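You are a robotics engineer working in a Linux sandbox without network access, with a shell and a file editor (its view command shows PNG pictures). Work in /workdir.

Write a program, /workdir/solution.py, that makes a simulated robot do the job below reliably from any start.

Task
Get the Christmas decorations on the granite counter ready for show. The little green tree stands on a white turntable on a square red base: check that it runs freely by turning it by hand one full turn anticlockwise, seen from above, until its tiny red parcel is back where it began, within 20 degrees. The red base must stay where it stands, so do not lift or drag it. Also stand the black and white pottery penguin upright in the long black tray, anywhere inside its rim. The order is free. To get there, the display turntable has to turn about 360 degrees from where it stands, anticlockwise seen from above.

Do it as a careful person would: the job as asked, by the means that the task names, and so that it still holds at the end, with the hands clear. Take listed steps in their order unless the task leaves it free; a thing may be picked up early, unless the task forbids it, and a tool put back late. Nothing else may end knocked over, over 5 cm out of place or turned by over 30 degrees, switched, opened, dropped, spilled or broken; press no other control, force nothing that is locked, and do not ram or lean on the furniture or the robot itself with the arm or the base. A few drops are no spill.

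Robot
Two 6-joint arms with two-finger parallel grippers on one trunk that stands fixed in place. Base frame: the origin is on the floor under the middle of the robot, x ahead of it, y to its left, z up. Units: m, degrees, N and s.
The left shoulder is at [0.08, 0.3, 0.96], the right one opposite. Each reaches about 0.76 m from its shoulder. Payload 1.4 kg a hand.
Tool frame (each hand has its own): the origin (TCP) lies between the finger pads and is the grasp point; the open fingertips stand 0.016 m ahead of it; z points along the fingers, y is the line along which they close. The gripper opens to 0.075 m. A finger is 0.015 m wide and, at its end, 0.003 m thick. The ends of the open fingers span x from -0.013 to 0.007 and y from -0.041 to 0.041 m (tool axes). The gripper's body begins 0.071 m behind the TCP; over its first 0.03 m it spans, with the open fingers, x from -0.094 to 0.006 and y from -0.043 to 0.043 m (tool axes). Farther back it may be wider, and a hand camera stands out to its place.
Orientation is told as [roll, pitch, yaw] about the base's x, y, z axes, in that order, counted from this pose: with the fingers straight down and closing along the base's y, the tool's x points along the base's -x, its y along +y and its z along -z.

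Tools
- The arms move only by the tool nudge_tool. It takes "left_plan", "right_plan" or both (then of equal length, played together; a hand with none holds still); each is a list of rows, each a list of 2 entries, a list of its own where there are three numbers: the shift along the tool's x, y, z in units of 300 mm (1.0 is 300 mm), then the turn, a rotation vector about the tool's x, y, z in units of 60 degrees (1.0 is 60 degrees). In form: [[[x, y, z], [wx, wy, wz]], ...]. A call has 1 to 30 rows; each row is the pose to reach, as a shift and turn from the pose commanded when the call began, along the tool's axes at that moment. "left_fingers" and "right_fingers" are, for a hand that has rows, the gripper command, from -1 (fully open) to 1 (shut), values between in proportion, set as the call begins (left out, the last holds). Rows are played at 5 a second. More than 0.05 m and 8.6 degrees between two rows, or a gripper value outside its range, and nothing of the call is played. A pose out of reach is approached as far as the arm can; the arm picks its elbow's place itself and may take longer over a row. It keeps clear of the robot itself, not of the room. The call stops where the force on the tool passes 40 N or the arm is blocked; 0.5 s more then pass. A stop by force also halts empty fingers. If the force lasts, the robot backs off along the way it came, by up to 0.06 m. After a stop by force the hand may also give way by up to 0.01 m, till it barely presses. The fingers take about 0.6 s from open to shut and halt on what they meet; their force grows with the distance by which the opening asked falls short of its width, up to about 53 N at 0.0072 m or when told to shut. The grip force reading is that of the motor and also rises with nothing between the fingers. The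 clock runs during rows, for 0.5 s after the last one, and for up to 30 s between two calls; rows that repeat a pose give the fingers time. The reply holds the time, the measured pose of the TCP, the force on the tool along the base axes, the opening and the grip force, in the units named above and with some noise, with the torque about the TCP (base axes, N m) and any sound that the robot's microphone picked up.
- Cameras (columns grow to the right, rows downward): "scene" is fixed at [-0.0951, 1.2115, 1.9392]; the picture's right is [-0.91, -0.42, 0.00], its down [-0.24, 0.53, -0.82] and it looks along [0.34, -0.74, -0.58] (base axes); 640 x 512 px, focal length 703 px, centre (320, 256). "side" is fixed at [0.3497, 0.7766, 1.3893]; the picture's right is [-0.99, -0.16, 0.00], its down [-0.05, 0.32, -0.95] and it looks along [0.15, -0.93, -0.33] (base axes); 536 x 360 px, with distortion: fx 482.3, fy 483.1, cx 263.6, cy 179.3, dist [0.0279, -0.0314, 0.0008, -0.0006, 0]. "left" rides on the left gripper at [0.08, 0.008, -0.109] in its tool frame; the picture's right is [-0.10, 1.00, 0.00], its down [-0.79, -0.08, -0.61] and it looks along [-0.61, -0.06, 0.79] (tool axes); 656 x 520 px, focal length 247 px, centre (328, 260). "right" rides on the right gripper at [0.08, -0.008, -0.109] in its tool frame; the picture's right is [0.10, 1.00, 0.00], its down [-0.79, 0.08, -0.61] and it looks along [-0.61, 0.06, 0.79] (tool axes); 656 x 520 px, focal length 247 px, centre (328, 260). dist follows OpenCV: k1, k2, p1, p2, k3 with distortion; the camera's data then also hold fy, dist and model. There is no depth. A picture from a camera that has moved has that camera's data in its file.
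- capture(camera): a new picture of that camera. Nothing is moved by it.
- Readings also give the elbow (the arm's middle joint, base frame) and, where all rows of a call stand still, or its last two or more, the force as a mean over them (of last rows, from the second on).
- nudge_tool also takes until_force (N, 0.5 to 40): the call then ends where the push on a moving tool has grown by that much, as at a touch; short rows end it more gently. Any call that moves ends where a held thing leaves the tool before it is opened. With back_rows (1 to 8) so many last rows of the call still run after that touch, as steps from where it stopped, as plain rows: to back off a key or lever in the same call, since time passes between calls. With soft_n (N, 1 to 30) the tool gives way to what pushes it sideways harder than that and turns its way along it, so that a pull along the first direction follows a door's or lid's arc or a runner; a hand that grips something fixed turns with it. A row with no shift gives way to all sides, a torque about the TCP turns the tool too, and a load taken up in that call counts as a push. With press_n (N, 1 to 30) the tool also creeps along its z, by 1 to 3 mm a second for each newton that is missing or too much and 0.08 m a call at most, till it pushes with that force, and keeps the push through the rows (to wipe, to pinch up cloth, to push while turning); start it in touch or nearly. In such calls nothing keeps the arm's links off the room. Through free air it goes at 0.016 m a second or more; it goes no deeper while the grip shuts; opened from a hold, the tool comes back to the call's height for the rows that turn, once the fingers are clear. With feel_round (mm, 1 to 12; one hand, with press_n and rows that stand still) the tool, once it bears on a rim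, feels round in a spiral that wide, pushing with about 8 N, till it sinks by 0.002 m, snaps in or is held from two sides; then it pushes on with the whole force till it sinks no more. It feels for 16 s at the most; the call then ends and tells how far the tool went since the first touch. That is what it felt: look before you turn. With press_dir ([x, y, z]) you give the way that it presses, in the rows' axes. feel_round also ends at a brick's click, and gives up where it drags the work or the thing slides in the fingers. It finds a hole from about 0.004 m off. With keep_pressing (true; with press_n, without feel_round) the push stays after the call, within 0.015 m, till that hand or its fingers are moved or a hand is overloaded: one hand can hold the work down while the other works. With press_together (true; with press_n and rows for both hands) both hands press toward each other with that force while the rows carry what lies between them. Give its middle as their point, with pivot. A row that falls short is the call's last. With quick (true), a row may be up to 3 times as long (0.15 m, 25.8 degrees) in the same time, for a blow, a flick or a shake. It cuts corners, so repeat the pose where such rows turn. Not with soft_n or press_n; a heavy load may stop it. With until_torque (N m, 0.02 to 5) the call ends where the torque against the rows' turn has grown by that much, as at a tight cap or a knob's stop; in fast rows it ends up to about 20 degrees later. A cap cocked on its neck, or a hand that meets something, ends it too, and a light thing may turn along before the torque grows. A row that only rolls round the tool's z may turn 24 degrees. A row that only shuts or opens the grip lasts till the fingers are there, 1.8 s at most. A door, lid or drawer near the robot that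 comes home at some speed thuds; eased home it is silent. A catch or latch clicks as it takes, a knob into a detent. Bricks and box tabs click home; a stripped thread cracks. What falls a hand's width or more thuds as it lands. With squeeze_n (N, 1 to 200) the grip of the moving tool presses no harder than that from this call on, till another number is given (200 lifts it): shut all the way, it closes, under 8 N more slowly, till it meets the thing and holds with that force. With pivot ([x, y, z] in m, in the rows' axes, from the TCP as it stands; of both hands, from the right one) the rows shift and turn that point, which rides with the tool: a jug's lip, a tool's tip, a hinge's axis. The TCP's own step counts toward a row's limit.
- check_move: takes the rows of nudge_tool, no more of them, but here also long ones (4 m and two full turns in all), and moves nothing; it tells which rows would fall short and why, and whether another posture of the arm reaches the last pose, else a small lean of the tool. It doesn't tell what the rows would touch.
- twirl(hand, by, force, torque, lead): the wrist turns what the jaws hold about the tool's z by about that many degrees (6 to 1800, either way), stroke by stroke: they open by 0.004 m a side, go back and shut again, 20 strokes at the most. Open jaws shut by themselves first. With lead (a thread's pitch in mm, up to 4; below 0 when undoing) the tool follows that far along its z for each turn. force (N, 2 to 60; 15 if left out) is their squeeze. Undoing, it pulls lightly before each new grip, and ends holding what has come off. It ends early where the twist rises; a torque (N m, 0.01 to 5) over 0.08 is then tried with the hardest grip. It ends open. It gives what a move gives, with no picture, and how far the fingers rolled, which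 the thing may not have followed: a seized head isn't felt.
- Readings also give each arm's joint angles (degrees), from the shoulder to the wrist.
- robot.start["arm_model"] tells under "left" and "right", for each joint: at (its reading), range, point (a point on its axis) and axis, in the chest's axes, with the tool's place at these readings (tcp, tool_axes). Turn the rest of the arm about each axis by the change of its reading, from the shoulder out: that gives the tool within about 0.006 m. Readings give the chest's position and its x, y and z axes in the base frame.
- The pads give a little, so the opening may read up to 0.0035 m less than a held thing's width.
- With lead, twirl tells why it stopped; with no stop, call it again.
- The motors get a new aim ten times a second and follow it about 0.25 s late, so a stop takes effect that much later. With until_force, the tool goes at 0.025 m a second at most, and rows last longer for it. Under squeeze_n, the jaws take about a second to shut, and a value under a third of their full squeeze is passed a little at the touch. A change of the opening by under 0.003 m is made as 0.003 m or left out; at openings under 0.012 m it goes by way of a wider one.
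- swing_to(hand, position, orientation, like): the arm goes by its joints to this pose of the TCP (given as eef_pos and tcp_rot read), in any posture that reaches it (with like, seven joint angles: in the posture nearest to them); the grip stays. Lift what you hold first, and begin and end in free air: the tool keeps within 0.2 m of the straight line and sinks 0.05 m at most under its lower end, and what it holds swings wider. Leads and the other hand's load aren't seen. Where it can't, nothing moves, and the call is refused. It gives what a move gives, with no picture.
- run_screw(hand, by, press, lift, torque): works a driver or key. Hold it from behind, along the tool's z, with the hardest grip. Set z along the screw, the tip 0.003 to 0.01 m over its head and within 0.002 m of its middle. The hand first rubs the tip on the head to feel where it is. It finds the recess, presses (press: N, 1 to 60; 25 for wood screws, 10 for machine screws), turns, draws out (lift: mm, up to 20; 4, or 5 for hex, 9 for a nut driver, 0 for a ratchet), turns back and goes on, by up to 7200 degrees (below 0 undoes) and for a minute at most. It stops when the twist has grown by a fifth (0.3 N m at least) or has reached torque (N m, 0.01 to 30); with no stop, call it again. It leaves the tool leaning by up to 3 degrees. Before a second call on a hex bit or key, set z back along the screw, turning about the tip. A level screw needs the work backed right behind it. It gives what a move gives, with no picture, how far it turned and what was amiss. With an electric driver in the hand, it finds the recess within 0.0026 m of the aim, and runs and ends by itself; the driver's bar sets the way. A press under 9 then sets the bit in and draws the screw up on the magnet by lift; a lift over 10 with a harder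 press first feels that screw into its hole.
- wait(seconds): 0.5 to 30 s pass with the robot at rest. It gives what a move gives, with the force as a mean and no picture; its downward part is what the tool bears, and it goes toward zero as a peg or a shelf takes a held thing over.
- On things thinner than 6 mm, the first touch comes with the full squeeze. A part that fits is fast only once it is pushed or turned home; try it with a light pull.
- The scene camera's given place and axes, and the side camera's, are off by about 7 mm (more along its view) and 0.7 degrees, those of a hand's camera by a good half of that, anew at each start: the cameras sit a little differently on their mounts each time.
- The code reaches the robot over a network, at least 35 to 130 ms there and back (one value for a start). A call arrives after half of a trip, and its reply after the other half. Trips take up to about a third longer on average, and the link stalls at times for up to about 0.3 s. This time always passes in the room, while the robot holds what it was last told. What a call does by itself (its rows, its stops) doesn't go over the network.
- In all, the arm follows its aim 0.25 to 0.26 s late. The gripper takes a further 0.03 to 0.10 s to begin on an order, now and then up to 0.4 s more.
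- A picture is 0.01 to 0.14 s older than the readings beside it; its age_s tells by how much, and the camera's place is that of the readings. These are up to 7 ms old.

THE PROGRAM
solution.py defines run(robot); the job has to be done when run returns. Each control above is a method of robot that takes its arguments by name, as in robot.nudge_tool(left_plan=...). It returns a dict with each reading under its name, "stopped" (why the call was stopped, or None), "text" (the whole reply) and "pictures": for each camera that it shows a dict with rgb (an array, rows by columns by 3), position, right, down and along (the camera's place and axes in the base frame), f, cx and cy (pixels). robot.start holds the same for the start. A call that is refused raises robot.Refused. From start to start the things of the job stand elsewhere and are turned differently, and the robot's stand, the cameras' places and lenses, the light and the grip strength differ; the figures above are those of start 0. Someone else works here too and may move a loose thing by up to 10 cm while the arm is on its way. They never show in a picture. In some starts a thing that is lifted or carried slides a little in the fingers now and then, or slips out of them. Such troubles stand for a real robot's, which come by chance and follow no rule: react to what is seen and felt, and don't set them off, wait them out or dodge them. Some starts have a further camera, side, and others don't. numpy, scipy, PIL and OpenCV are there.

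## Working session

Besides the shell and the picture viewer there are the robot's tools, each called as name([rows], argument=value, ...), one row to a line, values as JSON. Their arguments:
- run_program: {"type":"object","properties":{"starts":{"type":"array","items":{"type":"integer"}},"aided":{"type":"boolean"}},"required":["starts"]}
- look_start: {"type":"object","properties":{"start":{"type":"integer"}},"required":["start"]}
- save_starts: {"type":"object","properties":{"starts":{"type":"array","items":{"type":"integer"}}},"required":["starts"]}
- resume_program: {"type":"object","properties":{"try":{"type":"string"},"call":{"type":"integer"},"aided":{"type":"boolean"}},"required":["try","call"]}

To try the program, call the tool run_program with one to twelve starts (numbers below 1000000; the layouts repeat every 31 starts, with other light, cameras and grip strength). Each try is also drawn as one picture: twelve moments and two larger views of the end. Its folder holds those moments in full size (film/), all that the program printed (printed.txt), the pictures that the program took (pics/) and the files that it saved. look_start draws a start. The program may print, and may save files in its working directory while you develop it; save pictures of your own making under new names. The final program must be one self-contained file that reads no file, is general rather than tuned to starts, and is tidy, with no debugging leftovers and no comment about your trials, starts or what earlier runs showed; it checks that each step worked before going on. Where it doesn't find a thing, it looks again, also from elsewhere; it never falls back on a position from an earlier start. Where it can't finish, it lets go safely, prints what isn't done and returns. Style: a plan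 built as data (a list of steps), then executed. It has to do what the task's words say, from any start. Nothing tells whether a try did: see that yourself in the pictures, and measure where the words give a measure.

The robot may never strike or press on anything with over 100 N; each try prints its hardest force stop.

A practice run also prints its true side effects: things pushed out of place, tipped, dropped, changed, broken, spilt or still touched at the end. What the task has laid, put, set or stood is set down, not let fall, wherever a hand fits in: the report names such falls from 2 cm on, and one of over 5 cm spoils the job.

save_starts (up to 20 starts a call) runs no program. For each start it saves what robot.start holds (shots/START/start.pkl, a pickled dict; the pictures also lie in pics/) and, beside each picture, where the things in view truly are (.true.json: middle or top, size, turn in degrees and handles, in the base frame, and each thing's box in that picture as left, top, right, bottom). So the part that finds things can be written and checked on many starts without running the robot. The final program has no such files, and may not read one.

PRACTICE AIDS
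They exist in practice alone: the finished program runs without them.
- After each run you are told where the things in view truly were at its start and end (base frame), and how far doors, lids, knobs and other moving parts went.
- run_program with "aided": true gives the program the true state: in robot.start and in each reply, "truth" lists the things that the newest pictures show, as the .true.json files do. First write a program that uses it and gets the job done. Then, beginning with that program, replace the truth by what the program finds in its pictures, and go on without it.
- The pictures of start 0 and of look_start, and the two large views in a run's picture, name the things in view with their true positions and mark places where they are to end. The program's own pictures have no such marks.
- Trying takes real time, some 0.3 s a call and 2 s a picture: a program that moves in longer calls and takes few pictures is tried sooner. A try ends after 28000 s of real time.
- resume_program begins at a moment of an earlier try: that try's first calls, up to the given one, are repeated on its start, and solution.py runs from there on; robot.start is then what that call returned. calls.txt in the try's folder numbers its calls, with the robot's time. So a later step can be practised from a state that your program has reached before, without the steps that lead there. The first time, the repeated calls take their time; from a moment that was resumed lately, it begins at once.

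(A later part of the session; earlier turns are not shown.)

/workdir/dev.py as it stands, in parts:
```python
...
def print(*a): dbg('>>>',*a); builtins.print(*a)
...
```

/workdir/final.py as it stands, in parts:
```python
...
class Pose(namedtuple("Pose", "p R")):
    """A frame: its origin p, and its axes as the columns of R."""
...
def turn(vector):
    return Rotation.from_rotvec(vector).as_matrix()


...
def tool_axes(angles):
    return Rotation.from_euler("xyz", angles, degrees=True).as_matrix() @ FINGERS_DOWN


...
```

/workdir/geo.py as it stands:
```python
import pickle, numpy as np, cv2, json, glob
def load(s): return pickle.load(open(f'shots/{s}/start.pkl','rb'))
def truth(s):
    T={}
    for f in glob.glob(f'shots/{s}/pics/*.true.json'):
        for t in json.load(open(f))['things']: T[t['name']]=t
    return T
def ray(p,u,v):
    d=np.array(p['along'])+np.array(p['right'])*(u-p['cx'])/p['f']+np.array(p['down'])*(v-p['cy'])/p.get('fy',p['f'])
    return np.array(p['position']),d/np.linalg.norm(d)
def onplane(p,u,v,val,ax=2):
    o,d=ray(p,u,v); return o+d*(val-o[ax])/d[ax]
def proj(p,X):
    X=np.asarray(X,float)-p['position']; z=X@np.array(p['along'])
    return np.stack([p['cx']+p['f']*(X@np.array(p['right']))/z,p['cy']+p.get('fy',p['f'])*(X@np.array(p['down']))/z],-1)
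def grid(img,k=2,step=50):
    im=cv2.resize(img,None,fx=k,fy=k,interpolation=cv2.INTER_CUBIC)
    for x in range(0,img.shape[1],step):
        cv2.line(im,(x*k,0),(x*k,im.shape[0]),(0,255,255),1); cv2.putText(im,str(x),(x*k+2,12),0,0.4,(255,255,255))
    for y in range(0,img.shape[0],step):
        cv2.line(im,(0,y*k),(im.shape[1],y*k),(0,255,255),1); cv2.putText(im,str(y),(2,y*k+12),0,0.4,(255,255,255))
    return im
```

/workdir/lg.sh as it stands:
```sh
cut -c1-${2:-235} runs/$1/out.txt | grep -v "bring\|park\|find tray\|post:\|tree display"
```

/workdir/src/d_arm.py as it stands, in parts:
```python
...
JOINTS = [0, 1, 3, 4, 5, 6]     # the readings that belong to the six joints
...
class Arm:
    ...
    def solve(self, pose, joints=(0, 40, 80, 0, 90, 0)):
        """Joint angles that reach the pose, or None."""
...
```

```bash
cd /workdir && sh lg.sh 012_start10 260; sh lg.sh 012_start5 260
```

```text
    find penguin: [ 0.6873 -0.003   0.9246] tilt 2 q 0.94 l 0.97 yaw 142 head in tool [-160.   101.9  323.1] | true [0.686, -0.007, 0.994] 142.0 0
    GRASP left az -6 dip 16 short 0 gaps [0.007 0.008] slack 0.0035 opening 0.0474 penguin [ 0.6872 -0.0018  0.9247] yaw 143 place [0.5494 0.0126 0.9333] post [ 0.004 -0.059 -0.001]
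    find penguin: [ 0.6881 -0.0264  0.9482] tilt 1 q 0.91 l 0.96 yaw 176 head in tool [-136.2   43.3  283.1] | true [0.686, -0.007, 0.994] 142.0 0
    GRASP left az -30 dip 16 short 0 gaps [0.01  0.008] slack 0.0035 opening 0.0578 penguin [ 0.6905 -0.0274  0.9482] yaw 172 place [0.5575 0.0342 0.9506] post [ 0.002 -0.063  0.001]
#8 t=24.3 approach l at [0.5918 0.034  1.107 ] dip 14 az -30 lag [-3.5 -0.7  7.3] [-0.3 -0.6  0.3] F [-0.4, -0.3, 1.2] w 0.0574 g 0.1 el 79.8 
    find penguin: [ 0.6914 -0.0102  0.9513] tilt 2 q 0.98 l 0.96 yaw 150 head in tool [ 27.    9.4 115.1] | true [0.686, -0.007, 0.994] 142.0 0
#10 t=28.7 approach l at [0.6382 0.023  1.0829] dip 14 az -30 lag [-2.7 -1.2  6.9] [-0.5 -0.8  0.4] F [-6.8, 2.8, -2.1] w 0.0604 g 0.0 el 68.6 
    follow penguin: [ 0.6883 -0.008   0.9493] tilt 2 q 0.92 l 0.88 yaw 155 head in tool [18.  -4.1 63.1] | true [0.686, -0.007, 0.994] 142.0 0
#12 t=31.6 reach_head l at [ 0.6871 -0.0025  1.0523] dip 17 az -30 lag [-1.4  0.9 10. ] [-0.7 -1.1 -0.1] F [-10.2, 4.5, -3.0] w 0.0604 g 0.1 el 39.9 
    follow penguin: [ 0.6876 -0.0108  0.9466] tilt 3 q 0.69 l 0.65 yaw 149 head in tool [ 4.7 -8.8  2. ] | true [0.687, -0.008, 0.994] 144.0 0
#14 t=34.9 reach_head l at [ 0.6856 -0.0031  1.0428] dip 17 az -30 lag [-0.5  1.9  8.2] [-0.7 -0.9  0.2] F [-7.9, 4.1, -2.8] w 0.0604 g 0.0 el 43.8 
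    follow penguin: [ 0.6874 -0.012   0.947 ] tilt 3 q 0.66 l 0.65 yaw 147 head in tool [-4.8 -8.5 -0.5] | true [0.687, -0.008, 0.994] 143.0 0
#16 t=36.8 grip l at [ 0.6852 -0.0038  1.044 ] dip 17 az -30 lag [-0.9  1.2  9.4] [-0.8 -0.9 -0.1] F [-6.7, 2.0, 0.4] w 0.0532 g 28.2 el 43.5 
    follow penguin: [ 0.6877 -0.0109  0.9474] tilt 3 q 0.63 l 0.60 yaw 147 head in tool [-4.1 -5.4 -0.3] | true [0.687, -0.007, 0.995] 143.0 1
#18 t=40.4 lift l at [ 0.6888 -0.0048  1.0981] dip 13 az -30 lag [-0.5  1.4  5.6] [-0.1 -0.5 -0. ] F [1.0, -1.4, 0.3] w 0.0352 g 0.0 el 24.1 stopped in row 8 (left hand): the held thing left the tool; the commanded pose is now the measured one
>>> Lift: the left arm fell short (stopped in row 8 (left hand): the held thing left the tool; the commanded pose is now the measured one).
#19 t=41.9 withdraw/let_go l at [ 0.6888 -0.0053  1.0967] dip 14 az -30 lag [ 0.  -0.5 -1.4] [0.1 0.2 0.1] F [2.8, -2.1, 1.0] w 0.0702 g 0.1 el 24.1 
#20 t=44.0 withdraw/let_go l at [0.6231 0.0295 1.1339] dip 14 az -30 lag [ 1.5 -4.9 -2.9] [0.1 0.5 0.2] F [8.4, -4.7, 3.4] w 0.0702 g 0.1 el 62.0 
    find penguin: [0.7157 0.0142 0.9162] tilt 1 q 0.78 l 0.99 yaw -54 head in tool [-170.1  110.2  351. ] | true [0.688, -0.005, 0.994] 142.0 0
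    GRASP left az -6 dip 13 short 0 gaps [0.01  0.008] slack 0.0035 opening 0.0475 penguin [0.6925 0.0024 0.9237] yaw -58 place [0.5497 0.0173 0.933 ] post [-0.001 -0.062 -0.001]
    find penguin: [ 0.7051 -0.0277  0.9424] tilt 2 q 0.95 l 0.92 yaw 140 head in tool [-147.    46.9  298.5] | true [0.688, -0.005, 0.994] 142.0 0
    GRASP left az -12 dip 13 short 0 gaps [0.011 0.008] slack 0.0035 opening 0.0474 penguin [ 0.6944 -0.0259  0.9478] yaw 143 place [0.5558 0.0036 0.9505] post [-0.002 -0.064  0.001]
#29 t=72.8 approach l at [ 0.5803 -0.0034  1.1069] dip 12 az -13 lag [-3.6 -2.8  7.3] [-0.4 -0.4 -0.5] F [2.5, -2.8, 2.3] w 0.0468 g 0.1 el 78.0 
    find penguin: [ 0.6975 -0.0084  0.9499] tilt 2 q 0.92 l 0.84 yaw -2 head in tool [ 31.8  20.7 120.8] | true [0.688, -0.005, 0.994] 142.0 0
#31 t=76.3 approach l at [ 0.6333 -0.005   1.0811] dip 12 az -12 lag [-3.4 -2.7  6.3] [-0.7 -0.7  0.3] F [-5.1, 2.8, -1.0] w 0.06 g 0.1 el 66.7 
    follow penguin: [ 0.6929 -0.0064  0.9485] tilt 1 q 0.85 l 0.51 yaw -3 head in tool [19.5 10.8 62.2] | true [0.688, -0.005, 0.994] 142.0 0
#33 t=79.1 reach_head l at [ 0.6714 -0.0117  1.0576] dip 18 az -12 lag [-18.7   1.3  15.9] [ 2.2  1.9 -0.2] F [-17.0, 7.7, 2.6] w 0.0596 g 0.1 el 37.8 
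>>> Reach head: something holds the hand back.
#34 t=80.5 withdraw/let_go l at [ 0.6714 -0.0117  1.0577] dip 18 az -12 lag [-18.7   1.3  16. ] [ 2.2  1.9 -0.3] F [-17.3, 8.4, 3.1] w 0.0596 g 0.1 el 37.7 
#35 t=82.5 withdraw/let_go l at [0.6173 0.0018 1.0736] dip 16 az -12 lag [ 2.7 -1.6 -9.3] [ 0.9  0.8 -0.1] F [6.2, -2.9, 2.6] w 0.06 g 0.0 el 67.8 
    find penguin: [0.7032 0.0076 0.9197] tilt 1 q 0.76 l 0.98 yaw -89 head in tool [-164.1  105.1  341. ] | true [0.688, -0.005, 0.994] 141.0 0
    GRASP left az -30 dip 19 short 0 gaps [0.009 0.008] slack 0.0035 opening 0.0474 penguin [0.691  0.002  0.9234] yaw -90 place [0.5508 0.0521 0.9331] post [-0.    -0.063 -0.001]
    find penguin: [ 0.7003 -0.0274  0.9451] tilt 1 q 0.87 l 0.98 yaw 169 head in tool [-149.5   27.9  297.4] | true [0.688, -0.005, 0.994] 141.0 0
    GRASP left az -30 dip 16 short 0 gaps [0.011 0.008] slack 0.0035 opening 0.0596 penguin [ 0.6956 -0.0262  0.9486] yaw 161 place [0.5586 0.0344 0.9506] post [-0.003 -0.065  0.002]
#44 t=108.5 approach l at [0.5966 0.0353 1.0996] dip 15 az -30 lag [-3.8 -1.7 -0.2] [0.2 0.3 0.2] F [-3.3, 1.2, -1.5] w 0.0592 g 0.1 el 78.9 
    find penguin: [ 0.6976 -0.01    0.9509] tilt 3 q 0.97 l 0.89 yaw -21 head in tool [ 18.    8.9 115.2] | true [0.688, -0.005, 0.994] 141.0 0
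#46 t=111.9 approach l at [0.6388 0.0135 1.0817] dip 14 az -30 lag [-1.7  0.3  6.1] [-0.3 -0.7 -0. ] F [-6.4, 3.1, -1.8] w 0.0592 g 0.0 el 66.8 
    follow penguin: [ 0.6931 -0.0098  0.95  ] tilt 3 q 0.92 l 0.72 yaw -20 head in tool [16.5  4.7 60.5] | true [0.688, -0.005, 0.994] 141.0 0
#48 t=114.7 reach_head l at [ 0.6844 -0.0105  1.055 ] dip 17 az -29 lag [-0.8  4.8 11.9] [-0.1 -0.8  0.7] F [-9.6, 5.3, -0.6] w 0.0592 g 0.1 el 36.2 
    follow penguin: [ 0.6985 -0.009   0.9481] tilt 3 q 0.82 l 0.47 yaw -21 head in tool [4.2 5.9 7.8] | true [0.696, -0.004, 0.995] 124.0 0
#50 t=118.0 reach_head l at [ 0.687  -0.011   1.0439] dip 18 az -29 lag [-1.9  6.7  9.7] [ 0.6 -0.   0.9] F [-14.4, 10.0, -2.8] w 0.0592 g 0.0 el 35.1 
    follow penguin: [ 0.7001 -0.0078  0.9473] tilt 4 q 0.75 l 0.54 yaw -21 head in tool [-5.1  6.8  2.8] | true [0.698, -0.004, 0.994] 118.0 0
#52 t=120.4 grip l at [ 0.6935 -0.0131  1.0476] dip 16 az -29 lag [ 4.6  4.6 13.4] [-0.4 -2.1  1.1] F [-1.2, 1.5, 1.4] w 0.0412 g 28.4 el 35.0 
    follow penguin: [ 0.7022 -0.0116  0.9494] tilt 3 q 0.65 l 0.44 yaw -25 head in tool [-3.4  0.7  3.1] | true [0.701, -0.01, 0.996] 111.0 3
#54 t=122.8 lift l at [ 0.6892 -0.0101  1.0647] dip 18 az -29 lag [ -2.5   2.4 -31.5] [2.1 4.2 0.1] F [-5.3, 1.7, -3.5] w 0.0412 g 28.7 el 19.7 
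    follow penguin: [ 0.6942 -0.0067  0.9661] tilt 3 q 0.70 l 0.51 yaw -23 head in tool [-3.   0.7  2.8] | true [0.69, -0.005, 1.011] 111.0 4
#56 t=125.7 carry l at [0.6445 0.0078 1.1152] dip 14 az -29 lag [ 89.1 -31.8  -5.1] [0.3 0.3 0.3] F [5.5, -4.2, 4.1] w 0.0376 g 0.1 el 54.2 stopped in row 5 (left hand): the held thing left the tool; the commanded pose is now the measured one
>>> Carry: the left arm fell short (stopped in row 5 (left hand): the held thing left the tool; the commanded pose is now the measured one).
#57 t=127.2 withdraw/let_go l at [0.6442 0.0076 1.113 ] dip 14 az -29 lag [-0.3 -0.2 -2.2] [0.1 0.3 0.1] F [3.6, -1.3, 1.8] w 0.0696 g 0.0 el 54.5 
#58 t=129.2 withdraw/let_go l at [0.5776 0.042  1.1423] dip 15 az -29 lag [  1.1  -3.3 -12.3] [0.7 1.4 0.1] F [3.6, -2.1, 1.8] w 0.0696 g 0.1 el 74.7 
>>> Not done: stand the penguin in the tray.
    find penguin: [0.7001 0.0032 0.926 ] tilt 1 q 0.97 l 0.97 yaw -153 head in tool [-170.5  106.4  329. ] | true [0.683, -0.006, 0.994] -171.0 0
    GRASP left az -42 dip 19 short 0 gaps [0.01  0.008] slack 0.007 opening 0.0544 penguin [ 0.6844 -0.0046  0.9316] yaw 206 place [0.5513 0.0521 0.9355] post [ 0.006 -0.06   0.001]
    find penguin: [ 0.7041 -0.006   0.9104] tilt 3 q 0.78 l 0.85 yaw 126 head in tool [-123.2   47.8  321.6] | true [0.683, -0.006, 0.994] -171.0 0
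    GRASP left az -42 dip 19 short 0 gaps [0.012 0.008] slack 0.007 opening 0.0544 penguin [ 0.6833 -0.0019  0.9204] yaw 116 place [0.5488 0.0568 0.9293] post [ 0.006 -0.063 -0.   ]
#8 t=24.8 approach l at [0.6027 0.0756 1.0756] dip 21 az -43 lag [-3.9  0.6 -0.4] [0.3 0.9 0.3] F [-5.8, 1.3, -0.6] w 0.0541 g 0.0 el 74.3 
    find penguin: [ 0.6835 -0.0116  0.9265] tilt 4 q 0.91 l 0.49 yaw -171 head in tool [  1.3  -3.6 131.5] | true [0.683, -0.006, 0.994] -171.0 0
#10 t=29.1 approach l at [0.6483 0.0319 1.0594] dip 20 az -43 lag [-0.9  3.1  6.1] [-0.2 -0.8  0.1] F [-6.7, 3.8, -2.6] w 0.0541 g 0.1 el 57.0 
    follow penguin: NONE | true [0.739, 0.011, 0.994] -161.0 0
    find penguin: [0.7407 0.0039 0.926 ] tilt 3 q 0.85 l 0.51 yaw -161 head in tool [-0.3 46.2 94.1] | true [0.739, 0.011, 0.994] -161.0 0
>>> Approach: the penguin is no longer where it stood.
#12 t=33.4 withdraw/let_go l at [0.6483 0.0316 1.0595] dip 20 az -43 lag [-0.9  2.8  6.2] [-0.2 -0.8  0.1] F [-7.1, 3.2, -2.2] w 0.0541 g 0.0 el 57.0 
#13 t=35.4 withdraw/let_go l at [0.5984 0.0767 1.0994] dip 20 az -42 lag [ 4.3 -3.1 -1.6] [-0.2 -0.1  0.4] F [5.6, -2.1, 0.7] w 0.0541 g 0.1 el 71.9 
    find penguin: [0.7502 0.0164 0.9302] tilt 1 q 0.84 l 1.00 yaw 24 head in tool [-212.3  108.1  358.3] | true [0.739, 0.011, 0.994] -161.0 0
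    GRASP left az -30 dip 8 short 0.002 gaps [-0.001  0.008] slack 0.007 opening 0.0544 penguin [0.7453 0.0133 0.9311] yaw 28 place [0.5504 0.0524 0.9358] post [-0.055 -0.078  0.002]
    find penguin: [0.7586 0.0155 0.9113] tilt 2 q 0.96 l 0.72 yaw -158 head in tool [-153.2   83.3  353.1] | true [0.739, 0.011, 0.994] -161.0 0
    GRASP left az -30 dip 6 short 0.004 gaps [-0.003  0.008] slack 0.007 opening 0.0544 penguin [0.7443 0.0172 0.9169] yaw 203 place [0.5479 0.0568 0.9295] post [-0.056 -0.081  0.003]
#22 t=62.9 approach l at [0.6473 0.0756 1.0727] dip 8 az -30 lag [-4.  -0.3 -1.2] [0.2 0.6 0. ] F [-5.6, 1.2, -1.2] w 0.054 g 0.1 el 82.4 
    find penguin: [0.7446 0.0047 0.9268] tilt 2 q 0.95 l 0.37 yaw -161 head in tool [ 27.2  -7.2 126. ] | true [0.739, 0.011, 0.994] -161.0 0
#24 t=67.1 approach l at [0.6954 0.041  1.0603] dip 7 az -30 lag [-1.3  2.1  5.8] [-0.1 -0.7 -0.1] F [-8.1, 2.7, -2.1] w 0.057 g 0.1 el 63.1 
    follow penguin: [0.7423 0.0022 0.9286] tilt 2 q 0.90 l 0.37 yaw -161 head in tool [23.3 -5.  64.2] | true [0.739, 0.011, 0.994] -161.0 0
#26 t=70.0 reach_head l at [0.7427 0.0103 1.0297] dip 7 az -30 lag [0.2 2.5 7.5] [-0.  -0.8 -0.1] F [-6.6, 3.5, -1.1] w 0.057 g 0.1 el 30.0 
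    follow penguin: [0.7418 0.0039 0.9302] tilt 2 q 0.67 l 0.73 yaw -161 head in tool [-1.7 -2.2  4. ] | true [0.739, 0.011, 0.994] -161.0 0
#28 t=72.4 grip l at [0.7431 0.009  1.0305] dip 7 az -30 lag [0.6 1.2 8.3] [-0.3 -1.2 -0.2] F [1.9, -0.6, 2.0] w 0.0412 g 28.4 el 30.1 
    follow penguin: [0.7424 0.0042 0.931 ] tilt 3 q 0.68 l 0.52 yaw -162 head in tool [-1.5 -0.2  3.1] | true [0.74, 0.011, 0.995] -161.0 0
#30 t=74.9 lift l at [0.7397 0.0104 1.0336] dip 9 az -30 lag [  1.5  -0.  -46.3] [2.4 5.  0. ] F [-3.3, 2.1, -4.4] w 0.0412 g 28.7 el 23.2 
    follow penguin: [0.7346 0.0072 0.934 ] tilt 5 q 0.66 l 0.52 yaw -161 head in tool [-1.4 -0.1  3.5] | true [0.735, 0.013, 0.996] -161.0 3
>>> Lift: the penguin hasn't come up with the hand.
#32 t=76.8 withdraw/carry l at [0.7289 0.0155 1.0898] dip 6 az -30 lag [ -0.8   1.4 -29.5] [1.8 4.5 0. ] F [-8.9, 3.7, -2.5] w 0.0412 g 29.0 el 19.7 
    follow penguin: [0.7284 0.0101 0.9901] tilt 3 q 0.71 l 0.49 yaw -162 head in tool [-1.4 -0.1  3.7] | true [0.726, 0.016, 1.055] -161.0 0
#34 t=78.3 withdraw/carry l at [0.7359 0.0126 1.0671] dip 7 az -30 lag [ -1.5   2.  -26.4] [1.6 4.1 0.1] F [1.7, -1.6, -0.7] w 0.0412 g 28.4 el 21.1 
    follow penguin: [0.7355 0.0076 0.9675] tilt 3 q 0.66 l 0.42 yaw -161 head in tool [-1.5 -0.1  3.3] | true [0.733, 0.014, 1.03] -161.0 0
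#36 t=80.7 withdraw/set_down l at [0.7407 0.0101 1.0381] dip 6 az -30 lag [ -2.5   2.3 -18.1] [1.2 3.4 0.1] F [0.9, -0.1, -0.2] w 0.0412 g 29.0 el 32.1 
#37 t=81.7 withdraw/set_down/lower l at [0.7414 0.0098 1.0319] dip 6 az -30 lag [ -1.8   2.  -19.3] [1.  3.  0.1] F [5.3, -2.6, 1.2] w 0.0412 g 29.1 el 34.7 
#38 t=82.7 withdraw/set_down/lower l at [0.7425 0.0093 1.0314] dip 5 az -30 lag [ -0.7   1.5 -14.8] [0.7 2.2 0.1] F [2.8, -1.1, 0.5] w 0.0412 g 28.7 el 35.7 
#39 t=83.7 withdraw/set_down/lower l at [0.7431 0.0091 1.0312] dip 4 az -30 lag [ -0.1   1.3 -10. ] [0.4 1.4 0.1] F [8.5, -3.5, 1.6] w 0.0412 g 28.4 el 37.2 
#40 t=84.8 withdraw/set_down/lower l at [0.7435 0.0095 1.0306] dip 4 az -30 lag [ 0.4  0.4 -0.6] [0.  0.1 0. ] F [-3.7, 1.6, -0.8] w 0.0412 g 29.2 el 36.9 
    follow penguin: [0.7434 0.0047 0.9311] tilt 2 q 0.61 l 0.38 yaw -161 head in tool [-1.5 -0.1  3.2] | true [0.74, 0.011, 0.995] -161.0 0
#42 t=86.6 withdraw/let_go l at [0.7432 0.0096 1.0304] dip 4 az -30 lag [ 0.1  0.5 -0.8] [0.1 0.2 0. ] F [3.1, -2.3, 0.9] w 0.0661 g 0.0 el 37.2 
#43 t=88.6 withdraw/let_go l at [0.6751 0.0467 1.0474] dip 5 az -30 lag [ 0.9 -2.6 -9.6] [0.4 1.1 0.1] F [9.2, -4.1, -0.3] w 0.0661 g 0.0 el 76.8 
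    find penguin: [0.7512 0.0166 0.9297] tilt 1 q 0.94 l 1.00 yaw -150 head in tool [-213.8  108.   360.3] | true [0.74, 0.011, 0.994] -161.0 0
    GRASP left az -24 dip 4 short 0.006 gaps [-0.001  0.008] slack 0.007 opening 0.0557 penguin [0.754  0.0178 0.9263] yaw 205 place [0.511  0.0572 0.9458] post [-0.065 -0.083  0.007]
    find penguin: [0.7627 0.0152 0.9089] tilt 2 q 0.95 l 0.66 yaw -159 head in tool [-170.3   97.1  386.6] | true [0.74, 0.011, 0.994] -161.0 0
    GRASP left az -24 dip 4 short 0.006 gaps [-0.001  0.008] slack 0.007 opening 0.0572 penguin [0.7513 0.0165 0.9122] yaw 202 place [0.5215 0.0596 0.929 ] post [-0.059 -0.081  0.004]
#52 t=118.5 approach l at [0.6504 0.066  1.0723] dip 7 az -24 lag [-3.4 -0.8  1.5] [-0.1  0.2  0.3] F [-5.1, 2.0, -1.5] w 0.0576 g 0.1 el 83.2 
    find penguin: [0.7465 0.0047 0.9269] tilt 2 q 0.95 l 0.44 yaw -161 head in tool [ 31.3 -11.9 117.9] | true [0.74, 0.011, 0.994] -161.0 0
#54 t=121.7 approach l at [0.6923 0.0367 1.061 ] dip 6 az -24 lag [-1.9  1.2  5.5] [-0.4 -0.8  0. ] F [-7.2, 2.4, -1.0] w 0.0576 g 0.1 el 66.4 
    follow penguin: [0.7438 0.0027 0.9285] tilt 2 q 0.92 l 0.36 yaw -161 head in tool [25.6 -5.3 64.4] | true [0.74, 0.011, 0.994] -161.0 0
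#56 t=124.6 reach_head l at [0.7434 0.0117 1.0306] dip 8 az -24 lag [-0.1  2.8  8.5] [-0.4 -0.7 -0.1] F [-6.2, 3.2, 0.0] w 0.0576 g 0.0 el 29.4 
    follow penguin: [0.7431 0.0044 0.9302] tilt 2 q 0.71 l 0.85 yaw -161 head in tool [-0.8 -3.9  4.2] | true [0.74, 0.011, 0.994] -161.0 0
#58 t=126.9 grip l at [0.7433 0.0106 1.0301] dip 8 az -24 lag [-0.2  1.7  8. ] [-0.4 -0.7 -0.2] F [-5.0, 1.5, 0.2] w 0.0412 g 28.6 el 28.9 
    follow penguin: [0.7438 0.0059 0.9306] tilt 2 q 0.70 l 0.54 yaw -155 head in tool [-1.7 -0.5  3.3] | true [0.74, 0.012, 0.995] -155.0 0
#60 t=129.4 lift l at [0.7388 0.0136 1.0362] dip 10 az -24 lag [  0.2   1.1 -43.2] [ 2.1  5.  -0. ] F [8.0, -3.2, -1.9] w 0.0412 g 29.1 el 22.6 
    follow penguin: [0.7345 0.0108 0.9367] tilt 4 q 0.73 l 0.55 yaw -155 head in tool [-1.7 -0.4  3.6] | true [0.733, 0.015, 0.998] -155.0 3
#62 t=133.9 carry l at [0.5161 0.0539 1.087 ] dip 7 az -24 lag [ -0.3   0.9 -29.1] [ 2.5  4.2 -0.1] F [5.2, -2.3, -1.2] w 0.0412 g 29.2 el 113.2 
    follow penguin: [0.5148 0.0507 0.9867] tilt 4 q 0.76 l 0.36 yaw -156 head in tool [-1.  -0.5  5.8] | true [0.512, 0.055, 1.052] -155.0 1
#64 t=136.3 set_down l at [0.5151 0.0559 1.056 ] dip 7 az -24 lag [ -4.    3.1 -18.6] [2.3 3.2 0.1] F [0.4, 0.1, 0.4] w 0.0412 g 29.2 el 119.1 
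#65 t=137.3 set_down/lower l at [0.5154 0.0555 1.0511] dip 7 az -24 lag [ -3.7   2.7 -18.5] [2.3 3.2 0.1] F [0.1, 0.3, -0.1] w 0.0412 g 28.6 el 119.7 
#66 t=138.3 set_down/lower l at [0.5154 0.0556 1.0463] dip 7 az -24 lag [ -3.7   2.8 -18.3] [2.3 3.2 0.1] F [0.5, -0.2, -0.2] w 0.0412 g 28.5 el 120.4 
#67 t=139.3 set_down/lower l at [0.5159 0.0557 1.0408] dip 7 az -24 lag [ -3.2   2.9 -18.8] [2.3 3.2 0.1] F [0.2, 0.5, 1.0] w 0.0412 g 28.8 el 121.1 
#68 t=140.3 set_down/lower l at [0.5159 0.0555 1.0366] dip 7 az -24 lag [ -3.2   2.7 -18. ] [2.3 3.2 0.1] F [0.3, -0.4, -0.1] w 0.0412 g 28.7 el 121.7 
#69 t=141.3 set_down/lower l at [0.516  0.0552 1.0334] dip 7 az -24 lag [ -3.1   2.4 -16.2] [2.2 3.  0. ] F [0.5, 0.2, 0.6] w 0.0412 g 29.0 el 122.3 
#70 t=142.3 set_down/lower l at [0.5165 0.0551 1.0337] dip 6 az -24 lag [ -2.6   2.3 -10.9] [1.7 2.1 0.1] F [-1.1, -0.3, 1.3] w 0.0412 g 29.0 el 122.9 
#71 t=143.3 set_down/lower l at [0.5176 0.0548 1.0338] dip 5 az -24 lag [-1.5  2.  -5.8] [1.3 1.5 0.1] F [-0.1, 0.4, 1.8] w 0.0412 g 28.4 el 123.3 
#72 t=144.3 set_down/lower l at [0.5176 0.0551 1.0337] dip 5 az -24 lag [ 0.   0.3 -0.1] [ 0.1 -0.   0.1] F [0.9, -0.6, -0.8] w 0.0412 g 29.2 el 123.3 
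    follow penguin: [0.5205 0.0495 0.9339] tilt 2 q 0.73 l 0.31 yaw -154 head in tool [-1.4 -0.1  5.7] | true [0.514, 0.055, 1.0] -154.0 2
#74 t=146.1 let_go l at [0.5175 0.0549 1.0336] dip 5 az -24 lag [-0.1  0.1 -0.2] [ 0.1 -0.   0.1] F [0.2, -0.7, -0.4] w 0.0682 g 0.1 el 123.3 
#75 t=148.2 let_go l at [0.448  0.087  1.0642] dip 4 az -24 lag [ 3.2 -0.3  3.4] [-0.1 -0.6  0. ] F [2.8, -1.6, 0.3] w 0.0682 g 0.1 el 135.9 
    find penguin: [0.5239 0.0483 0.9264] tilt 4 q 0.74 l 0.85 yaw -151 head in tool [ -32.5 -177.3  205.6] | true [0.516, 0.054, 0.998] -153.0 0
>>> The penguin stands in the tray, 10 mm from its middle line.
```

```bash
cd /workdir && cat r1.py; cat > j1.py <<'EOF'
from r1 import *
import re,pickle,sys
np.set_printoptions(precision=2,suppress=True,linewidth=200)
def rows(run):
    L=pickle.load(open(f'runs/{run}/log.pkl','rb')); lines={}
    for l in open(f'runs/{run}/out.txt'):
        m=re.match(r'#(\d+) t=\S+ (\S+) (\w) at .* lag \[(.*?)\] \[(.*?)\]',l)
        if m: lines[int(m[1])]=(m[2],np.array(m[4].split(),float)/1000,np.radians(np.array(m[5].split(),float)))
    for step,h,r,n in L:
        if n-1 not in lines: continue
        st,lag,rot=lines[n-1]; arm=getattr(cell,h)
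        T=Pose(np.array(r[h+'_eef_pos']),tool_axes(r[h+'_tcp_rot'])); A=Pose(T.p-lag,turn(-rot)@T.R)
        q=np.array(r[h+'_joint angles'])[JOINTS]
        qt,qa=arm.solve(T,q),arm.solve(A,q)
        if qt is None or qa is None: print(n,st,'no ik',q); continue
        yield n,st,h,q,qt,qt-qa,lag
if __name__=='__main__':
  for run in sys.argv[1:]:
    print(run); prev=None
    for n,st,h,q,qt,d,lag in rows(run):
        print(n,st[-22:].ljust(22),h[0],q,'lagq',d,'lag',lag*1000, 'model',qt-q)
EOF
python j1.py 012_start5 012_start10 012_start24
```

```text
from off import *
import geo
exec(open('src/d_arm.py').read())
st=geo.load(0)
class R: start=st
cell=Cell(R)
if __name__=='__main__':
    print(st['arm_model']['left']['range'])
    for arm in (cell.left,):
        for z in (1.0356,1.08):
          for dip in (0,5,10,15,20,26):
            row=[]
            for off_ in (0,10,20,30,40):
                r=.6
                while arm.reaches(Pose(np.array([.08+r,.3,z]),pointing(off_,dip))): r+=.002
                row.append(round(r-.002,3))
            print(z,dip,row)
    for s in range(31):
        T=geo.truth(s); k='near cupboard left door'
        print(s,T[k]['centre'][:2] if k in T else None,T['left stocking holder']['centre'][:2] if 'left stocking holder' in T else None,end='; ')
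012_start5
3 survey/seek/bring      r [25.3 -5.9 79.6 63.2 99.4  9.9] lagq [-0.12  0.1   0.59  0.35 -0.05  0.31] lag [-1.4 -1.  -5. ] model [ 0.06 -0.05  0.01 -0.05  0.05  0.02]
7 survey/seek/bring      l [ 40.5  13.   56.9  67.5 104.7  16. ] lagq [-0.2  -0.64  0.81  0.12 -0.41  0.38] lag [-2.5  2.2 -0.8] model [-0.01 -0.13  0.24 -0.11  0.04  0.08]
9 approach               l [16.2 27.  74.3 12.  65.5 -7.5] lagq [ 0.15 -0.5   0.13  1.25  0.43  0.16] lag [-3.9  0.6 -0.4] model [ 0.03 -0.01  0.08 -0.03  0.06 -0.03]
11 approach               l [19.5 41.2 57.  13.  68.4 -6.3] lagq [-0.25 -1.05  1.   -0.7  -0.11 -0.14] lag [-0.9  3.1  6.1] model [-0.06 -0.02  0.   -0.01 -0.05 -0.02]
17 survey/seek/bring      r [25.2 -5.7 79.7 63.1 99.2  9.7] lagq [-0.22  0.31  0.64  0.37 -0.29  0.1 ] lag [-0.9 -0.9 -6.6] model [ 0.03 -0.06 -0.01  0.05 -0.03  0.02]
21 survey/seek/bring      l [ 40.7  12.9  56.8  67.5 105.1  16.2] lagq [-0.06 -0.46  0.44  0.18 -0.15  0.48] lag [-2.1  1.4  0.1] model [0.01 0.   0.06 0.03 0.01 0.07]
23 approach               l [ 17.6  29.8  82.4 -13.5  77.5   0.1] lagq [ 0.16 -0.67  0.66  0.66  0.15  0.07] lag [-4.  -0.3 -1.2] model [0. 0. 0. 0. 0. 0.]
25 approach               l [19.6 44.1 63.1 -9.9 79.4  0.2] lagq [-0.18 -0.83  0.72 -0.54 -0.26 -0.18] lag [-1.3  2.1  5.8] model [-0.01  0.    0.05 -0.   -0.01  0.  ]
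27 reach_head             l [20.9 65.7 30.   1.5 80.7  0.3] lagq [-0.23 -0.69  0.26 -0.26 -0.29 -0.33] lag [0.2 2.5 7.5] model [-0.02 -0.06  0.28 -0.17 -0.02 -0.04]
29 grip                   l [21.  65.9 30.1  0.8 80.7  0.4] lagq [-0.17 -0.58  0.34 -0.94 -0.35 -0.2 ] lag [0.6 1.2 8.3] model [-0.05 -0.2   0.37 -0.25 -0.06 -0.02]
31 lift                   l [21.  67.8 23.2  8.3 80.7  0.5] lagq [-0.01  3.2  -0.87  3.3   0.04 -0.46] lag [  1.5  -0.  -46.3] model [-0.04 -0.09  0.18 -0.08  0.03 -0.03]
33 withdraw/carry         l [20.9 64.2 19.7 12.6 80.7  0.6] lagq [-0.1   1.05  0.18  3.66 -0.1  -0.09] lag [ -0.8   1.4 -29.5] model [-0.04 -0.3   0.65 -0.35 -0.07 -0.02]
35 withdraw/carry         l [20.9 66.1 21.1  9.6 80.7  0.4] lagq [-0.1   0.57  0.81  3.06 -0.01 -0.03] lag [ -1.5   2.  -26.4] model [ 0.   -0.41  0.76 -0.3  -0.01 -0.04]
41 ithdraw/set_down/lower l [20.9 63.5 36.9 -6.1 80.7  0.4] lagq [-0.05  0.16 -0.26  0.18 -0.06  0.03] lag [ 0.4  0.4 -0.6] model [ 0.02 -0.07  0.21 -0.13  0.01  0.01]
47 survey/seek/bring      r [25.4 -5.8 79.7 63.2 99.4 10. ] lagq [-0.03  0.23  0.73  0.39 -0.1   0.32] lag [-1.6 -0.4 -6.7] model [ 0.03 -0.04  0.08 -0.03 -0.03 -0.06]
51 survey/seek/bring      l [ 43.7   7.3  60.7  69.8 106.4  17.6] lagq [-0.02 -0.09 -0.05  0.44 -0.22  0.29] lag [-1.6  0.8 -0.5] model [0. 0. 0. 0. 0. 0.]
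53 approach               l [ 20.6  30.4  83.2 -16.7  86.6   1.9] lagq [ 0.31 -0.71  0.62  0.23  0.59  0.24] lag [-3.4 -0.8  1.5] model [ 0.02 -0.05  0.12 -0.12  0.12 -0.04]
55 approach               l [ 21.9  42.9  66.4 -13.4  87.7   1.9] lagq [-0.05 -0.93  1.16 -1.12 -0.06  0.07] lag [-1.9  1.2  5.5] model [ 0.02 -0.11  0.21 -0.17  0.04 -0.01]
57 reach_head             l [22.3 65.6 29.4  2.8 87.9  1.9] lagq [-0.29 -1.02  0.78 -0.55 -0.4   0.05] lag [-0.1  2.8  8.5] model [-0.   -0.03  0.13  0.01  0.08 -0.04]
59 grip                   l [22.4 65.9 28.9  3.1 87.9  1.9] lagq [-0.21 -0.85  0.56 -0.5  -0.42  0.05] lag [-0.2  1.7  8. ] model [-0.03 -0.1   0.29 -0.17  0.06 -0.05]
61 lift                   l [22.3 67.3 22.6 10.4 87.9  1.9] lagq [-0.1   2.06  0.84  2.57 -0.1  -0.06] lag [  0.2   1.1 -43.2] model [-0.02 -0.16  0.26 -0.04  0.02 -0.  ]
63 carry                  l [ 29.9   4.7 113.2 -20.4  95.4   2.2] lagq [-0.14  1.48  0.54  2.87 -0.23 -0.09] lag [ -0.3   0.9 -29.1] model [ 0.01 -0.06  0.12 -0.18  0.08 -0.01]
73 set_down/lower         l [ 29.8   9.4 123.3 -37.7  95.8   2.5] lagq [ 0.03 -0.02  0.    0.02  0.14 -0.06] lag [ 0.   0.3 -0.1] model [0. 0. 0. 0. 0. 0.]
77 check_tray/seek/bring  l [ 12.8 -10.9  83.5  62.5  95.5   5.6] lagq [ 0.16 -0.46  0.72 -0.42  0.06  0.17] lag [-1.1 -0.7 -1.2] model [0. 0. 0. 0. 0. 0.]
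012_start10
3 survey/seek/bring      r [25.1 -5.4 78.7 63.6 99.   9.8] lagq [-0.35  0.47 -0.19  0.73 -0.51  0.14] lag [-0.5 -0.8 -3.3] model [ 0.02 -0.12  0.04  0.01 -0.03 -0.05]
7 survey/seek/bring      l [ 42.6  14.6  55.4  67.1 105.6  16.8] lagq [-0.26 -0.63  0.41  0.03 -0.36  0.26] lag [-1.4  2.3  1.8] model [-0.01 -0.12  0.24 -0.12 -0.07 -0.03]
9 approach               l [25.4 22.6 79.8  2.2 85.6 -0.7] lagq [ 0.37 -0.95  0.27  0.    0.64  0.18] lag [-3.5 -0.7  7.3] model [ 0.01 -0.1   0.16 -0.13  0.1   0.05]
11 approach               l [24.3 33.9 68.6  1.8 84.7 -0.8] lagq [ 0.36 -0.96  0.78 -0.78  0.7   0.31] lag [-2.7 -1.2  6.9] model [-0.04 -0.01  0.09 -0.12 -0.02 -0.03]
13 reach_head             l [24.5 53.3 39.9 13.7 84.4 -1.1] lagq [-0.08 -1.47  1.53 -1.33 -0.23  0.12] lag [-1.4  0.9 10. ] model [-0.02 -0.13  0.28 -0.18  0.05  0.02]
15 reach_head             l [24.7 52.2 43.8 11.  84.8 -0.9] lagq [-0.15 -1.22  1.31 -1.21 -0.03  0.26] lag [-0.5  1.9  8.2] model [-0.02 -0.02  0.23 -0.15  0.12  0.01]
17 grip                   l [24.7 52.3 43.5 11.2 84.6 -0.9] lagq [-0.16 -1.2   1.05 -1.01 -0.35  0.26] lag [-0.9  1.2  9.4] model [-0.03 -0.05  0.12 -0.02  0.02  0.01]
24 survey/seek/bring      r [25.3 -6.2 79.6 62.7 99.5  9.4] lagq [-0.08 -0.3   0.82 -0.24  0.08 -0.19] lag [-0.8 -1.3 -2.8] model [ 0.07 -0.09  0.17 -0.07  0.02  0.05]
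28 survey/seek/bring      l [ 42.5  14.5  55.9  66.8 105.4  16.8] lagq [-0.11 -0.26  0.14  0.13 -0.36  0.47] lag [-1.3  0.5  0.6] model [-0.01 -0.05  0.06  0.07  0.05  0.09]
30 approach               l [ 36.   25.4  78.   -0.5 112.8   6.2] lagq [ 0.38 -0.64 -0.28  0.39 -0.14  0.06] lag [-3.6 -2.8  7.3] model [-0.07 -0.03 -0.03  0.   -0.1   0.02]
32 approach               l [ 32.7  36.7  66.7  -1.1 110.2   5.7] lagq [ 0.5  -0.73  0.43 -0.5   0.7   0.37] lag [-3.4 -2.7  6.3] model [0. 0. 0. 0. 0. 0.]
39 survey/seek/bring      r [25.3 -6.5 79.9 62.6 99.2  9.6] lagq [-0.05 -0.48  0.92 -0.16 -0.19 -0.02] lag [-2.1 -0.7 -2.6] model [ 0.12 -0.01  0.01  0.07  0.1   0.03]
43 survey/seek/bring      l [ 41.   11.9  59.2  66.1 105.1  16.2] lagq [-0.   -0.19 -0.03  0.26 -0.23  0.29] lag [-1.8  0.2  0.6] model [0. 0. 0. 0. 0. 0.]
45 approach               l [25.  23.8 78.9  2.8 85.2 -0.8] lagq [ 0.48 -0.5   0.44  0.4   0.66  0.13] lag [-3.8 -1.7 -0.2] model [-0.04 -0.02  0.14 -0.18 -0.02  0.01]
47 approach               l [25.2 35.2 66.8  2.4 85.2 -0.8] lagq [ 0.06 -0.79  0.53 -0.5   0.06 -0.01] lag [-1.7  0.3  6.1] model [-0.08 -0.04  0.04 -0.06 -0.07  0.01]
49 reach_head             l [25.6 54.7 36.2 16.5 86.3 -0.8] lagq [-0.2  -1.11 -0.1   0.53  0.52 -0.06] lag [-0.8  4.8 11.9] model [0. 0. 0. 0. 0. 0.]
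51 reach_head             l [25.7 56.2 35.1 17.  86.7 -1.1] lagq [-0.21 -1.11 -0.39  1.76  0.82 -0.3 ] lag [-1.9  6.7  9.7] model [-0.04 -0.07  0.19 -0.09  0.04  0.05]
53 grip                   l [25.7 56.9 35.  14.1 87.  -1. ] lagq [-0.25 -0.41 -0.53 -1.11  0.96 -0.3 ] lag [ 4.6  4.6 13.4] model [-0.08 -0.11  0.21 -0.07 -0.12 -0.05]
55 lift                   l [25.6 61.8 19.7 26.2 87.  -1. ] lagq [-0.07  0.45  2.32  2.01  0.04 -0.07] lag [ -2.5   2.4 -31.5] model [-0.04 -0.33  0.78 -0.39 -0.08  0.01]
012_start24
3 survey/seek/bring      r [25.2 -5.5 78.9 63.6 98.9  9.9] lagq [-0.25  0.38  0.11  0.62 -0.47  0.38] lag [-1.  -0.3 -4.3] model [-0.01 -0.11  0.12 -0.08  0.04  0.06]
5 survey/seek/bring      r [23.7  4.2 67.1 64.1 99.1  9.5] lagq [ 0.4  -0.45  0.39 -0.08  0.11  0.46] lag [-2.5  1.9  0.7] model [ 0.08  0.06 -0.06  0.12  0.03  0.08]
7 approach               r [14.6 23.9 75.  14.8 86.5  1.2] lagq [ 0.26 -0.45  0.2   0.96  0.7   0.29] lag [-3.7 -0.1 -0.6] model [-0.   -0.05  0.   -0.07 -0.05  0.01]
9 approach               r [14.9 33.3 65.5 14.2 86.5  1.3] lagq [-0.19 -0.66  0.34  0.52  0.13  0.13] lag [-2.5 -3.   2.4] model [0. 0. 0. 0. 0. 0.]
11 reach_head             r [15.6 52.6 37.9 24.5 86.8  1.2] lagq [-0.14 -1.56  1.92 -1.12 -0.08 -0.17] lag [-1.7 -2.1  6.7] model [ 0.01 -0.13  0.3  -0.17  0.05 -0.01]
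13 grip                   r [15.6 53.1 37.2 24.5 86.9  1.2] lagq [-0.17 -1.1   1.38 -1.35 -0.11 -0.17] lag [ 0.3 -1.8  6.6] model [-0.02 -0.1   0.29 -0.28 -0.07 -0.03]
15 lift                   r [15.5 54.5 27.3 32.8 86.8  1.3] lagq [-0.11 -0.64  2.75  0.84 -0.11 -0.06] lag [ -4.8  -2.1 -16.6] model [0. 0. 0. 0. 0. 0.]
17 carry                  r [15.2 15.3 87.9 13.5 86.7  1.2] lagq [0.35 1.49 0.29 2.83 0.55 0.37] lag [ -4.7   0.8 -25.7] model [ 0.02  0.05 -0.1   0.04  0.02  0.07]
24 set_down/lower         r [14.6 14.4 98.5  0.3 85.9  0.7] lagq [ 0.05  0.08 -0.07  0.18  0.02  0.07] lag [-0.2  0.4 -0.8] model [ 0.06  0.01  0.06  0.06  0.03 -0.04]
28 check_tray/seek/bring  r [25.3 -6.2 79.3 62.6 99.4  9.4] lagq [-0.2  -0.11  0.17 -0.06 -0.14 -0.28] lag [ 0.  -1.1 -0.3] model [-0.05  0.03 -0.1   0.12 -0.11 -0.09]
```

```bash
cd /workdir && cat > j2.py <<'EOF'
from j1 import *
import glob,os
print(np.array(st['arm_model']['left']['range']))
for want in ('reach_head','lift','carry'):
  for d in sorted(glob.glob('runs/01[12]*')):
    run=os.path.basename(d); prev=None
    for n,s,h,q,qt,dq,lag in rows(run):
        if s==want: print(want,run.ljust(12),h[0],q[1:4],'moved',(q-prev).round(0),'lagq',dq,'lagz %.0f'%(lag[2]*1000))
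        prev=q
EOF
python j2.py | grep -v "no ik"
```

```text
[[-148.  173.]
 [ -88.  118.]
 [   0.    0.]
 [   2.  175.]
 [ -88.   88.]
 [   2.  178.]
 [-118.  118.]]
reach_head 011_start1   r [43.5 55.3 14.3] moved [ -3.  13. -15.  -0.  -2.  -1.] lagq [ 0.19 -0.75  0.42 -0.43  0.47  0.42] lagz 7
reach_head 011_start1   r [41.6 58.9 12.5] moved [-0. -2.  4. -2. -0. -0.] lagq [ 0.15 -0.84  0.62 -0.55  0.36  0.41] lagz 6
reach_head 011_start16  l [43.  57.5 13.6] moved [ -3.  14. -15.  -0.  -2.  -1.] lagq [ 0.29 -0.68  0.42 -0.4   0.55  0.25] lagz 6
reach_head 011_start2   r [59.4 32.7 16.7] moved [ -1.  18. -25.   3.  -0.  -1.] lagq [ 0.11  0.36 -2.72  1.49  0.16  0.49] lagz 12
reach_head 011_start7   r [49.4 40.5 25.3] moved [  0.  14. -23.  13.   1.   1.] lagq [ 0.02 -4.31  0.87  6.9   1.09  0.55] lagz 18
reach_head 011_start7   r [49.4 39.7 26. ] moved [  1.  15. -24.  14.   1.   0.] lagq [-0.23 -4.42  0.37  7.24  0.28  0.02] lagz 22
reach_head 011_start7   r [48.8 41.5 24.4] moved [  0.  14. -23.  13.   2.   0.] lagq [-0.11 -4.97  1.99  5.75  0.66  0.05] lagz 21
reach_head 012_start10  l [53.3 39.9 13.7] moved [  0.  19. -29.  12.  -0.  -0.] lagq [-0.08 -1.47  1.53 -1.33 -0.23  0.12] lagz 10
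reach_head 012_start10  l [52.2 43.8 11. ] moved [ 0. -1.  4. -3.  0.  0.] lagq [-0.15 -1.22  1.31 -1.21 -0.03  0.26] lagz 8
reach_head 012_start10  l [54.7 36.2 16.5] moved [  0.  20. -31.  14.   1.   0.] lagq [-0.2  -1.11 -0.1   0.53  0.52 -0.06] lagz 12
reach_head 012_start10  l [56.2 35.1 17. ] moved [ 0.  2. -1.  0.  0. -0.] lagq [-0.21 -1.11 -0.39  1.76  0.82 -0.3 ] lagz 10
reach_head 012_start13  l [58.1 40.5  3.7] moved [ -2.  16. -18.  -1.  -2.  -2.] lagq [ 0.14 -1.33  1.4  -0.59  0.19  0.32] lagz 7
reach_head 012_start16  l [43.  57.5 13.9] moved [ -3.  14. -15.  -0.  -2.  -1.] lagq [ 0.26 -0.69  0.4  -0.29  0.4   0.23] lagz 6
reach_head 012_start17  r [34.4 73.2  7.2] moved [ -1.  14. -13.  -1.  -1.  -0.] lagq [ 0.29 -0.7   0.59  0.59  0.69  0.48] lagz 1
reach_head 012_start17  r [34.6 71.5  7.9] moved [-0.  0. -2.  1. -0. -0.] lagq [ 0.11 -0.84  0.87 -0.47  0.22  0.28] lagz 4
reach_head 012_start22  r [43.9 54.1 12.4] moved [ -2.  14. -15.   0.  -2.  -1.] lagq [ 0.12 -0.76  0.59 -0.45  0.3   0.12] lagz 6
reach_head 012_start24  r [52.6 37.9 24.5] moved [  1.  19. -28.  10.   0.  -0.] lagq [-0.14 -1.56  1.92 -1.12 -0.08 -0.17] lagz 7
reach_head 012_start25  r [61.5 36.2  0.7] moved [ -1.  19. -27.   8.  -1.  -0.] lagq [ 0.1  -0.91  0.61 -0.24  0.4   0.71] lagz 7
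reach_head 012_start26  r [59.4 38.  -2.8] moved [ -1.  19. -30.  13.  -1.   0.] lagq [ 0.6  -1.06  0.2  -0.13  0.27  0.09] lagz 12
reach_head 012_start5   l [65.7 30.   1.5] moved [  1.  22. -33.  11.   1.   0.] lagq [-0.23 -0.69  0.26 -0.26 -0.29 -0.33] lagz 8
reach_head 012_start5   l [65.6 29.4  2.8] moved [  0.  23. -37.  16.   0.   0.] lagq [-0.29 -1.02  0.78 -0.55 -0.4   0.05] lagz 8
reach_head 012_start7   r [52.9 39.7 18.8] moved [ -1.  17. -23.   6.  -1.  -0.] lagq [ 0.22 -1.29  1.   -0.37  0.38  0.34] lagz 9
lift 011_start1   r [43.2 49.  20.4] moved [ 0.  1. -9.  7.  0. -1.] lagq [ 0.08 -0.03  1.54  1.18 -0.47  0.24] lagz -16
lift 011_start16  l [44.7 47.3 22.7] moved [  0.   2. -10.   8.   0.  -1.] lagq [ 0.02  0.66  0.18  2.71 -0.42  0.56] lagz -18
lift 011_start2   r [64.1 20.5 26.3] moved [  0.   5. -13.  11.  -0.  -0.] lagq [-0.06  1.97  1.1   2.59 -0.3   0.14] lagz -42
lift 012_start10  l [61.8 19.7 26.2] moved [ -0.   5. -15.  12.   0.   0.] lagq [-0.07  0.45  2.32  2.01  0.04 -0.07] lagz -32
lift 012_start13  l [65.4 19.1 17.9] moved [  0.   7. -21.  14.   0.  -1.] lagq [ 0.06  0.67  0.09  2.49 -0.12  0.3 ] lagz -18
lift 012_start16  l [44.2 48.4 21.7] moved [ 0.  1. -9.  8.  0. -1.] lagq [-0.02  0.16  1.16  2.   -0.51  0.42] lagz -18
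lift 012_start17  r [34.9 64.2 15.2] moved [ 0.  0. -7.  7.  0.  0.] lagq [ 0.01  0.31  1.31  1.99 -0.21  0.28] lagz -21
lift 012_start22  r [46.5 42.4 21.5] moved [  0.   2. -11.   8.   0.  -1.] lagq [-0.01 -0.16  1.93  1.11 -0.37  0.37] lagz -18
lift 012_start24  r [54.5 27.3 32.8] moved [ -0.   1. -10.   8.  -0.   0.] lagq [-0.11 -0.64  2.75  0.84 -0.11 -0.06] lagz -17
lift 012_start25  r [63.8 24.3 10.5] moved [  0.   2. -11.  10.   0.  -0.] lagq [-0.06  0.42  0.41  2.71 -0.16  0.21] lagz -20
lift 012_start5   l [67.8 23.2  8.3] moved [ 0.  2. -7.  8.  0.  0.] lagq [-0.01  3.2  -0.87  3.3   0.04 -0.46] lagz -46
lift 012_start5   l [67.3 22.6 10.4] moved [-0.  1. -6.  7.  0.  0.] lagq [-0.1   2.06  0.84  2.57 -0.1  -0.06] lagz -43
lift 012_start7   r [58.4 21.7 30.9] moved [  0.   5. -17.  12.   0.   0.] lagq [ 0.05 -0.86  3.13  0.83 -0.16  0.33] lagz -17
carry 011_start1   r [20.9 81.7 13.4] moved [  5. -22.  33.  -7.   5.   3.] lagq [-0.01  1.98 -0.52  3.41 -0.41 -0.08] lagz -26
carry 011_start16  l [20.9 83.  13.3] moved [  9. -24.  36.  -9.   9.   4.] lagq [-0.21  1.71  0.13  2.8  -1.02 -0.52] lagz -26
carry 011_start2   r [17.3 91.5 -0.8] moved [  2. -47.  71. -27.   3.   1.] lagq [-0.5   1.82  1.79  0.96 -0.65 -0.3 ] lagz -36
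carry 012_start13  l [31.3 78.9 -5.3] moved [ 12. -34.  60. -23.  11.   3.] lagq [-0.04  1.64  0.94  1.98 -0.58 -0.44] lagz -31
carry 012_start16  l [21.5 81.8 14.4] moved [  9. -23.  33.  -7.   8.   4.] lagq [-0.19  1.8   0.08  2.89 -0.96 -0.33] lagz -27
carry 012_start17  r [11.4 94.2  9.7] moved [  1. -24.  30.  -6.   1.   0.] lagq [-0.21  1.63 -0.11  3.39 -0.47 -0.25] lagz -26
carry 012_start22  r [18.  84.5 10.5] moved [  6. -28.  42. -11.   5.   2.] lagq [-0.3   1.82 -0.14  3.11 -0.99 -0.23] lagz -27
carry 012_start24  r [15.3 87.9 13.5] moved [ -0. -39.  61. -19.  -0.  -0.] lagq [0.35 1.49 0.29 2.83 0.55 0.37] lagz -26
carry 012_start25  r [ 17.1 100.7 -17.6] moved [  3. -47.  76. -28.   3.   0.] lagq [-0.08  1.77  0.11  3.53 -0.24 -0.33] lagz -32
carry 012_start5   l [  4.7 113.2 -20.4] moved [  8. -63.  91. -31.   8.   0.] lagq [-0.14  1.48  0.54  2.87 -0.23 -0.09] lagz -29
carry 012_start7   r [18.6 85.9  8.9] moved [  2. -40.  64. -22.   2.   0.] lagq [-0.21  1.79  0.06  3.09 -0.3  -0.09] lagz -29
```

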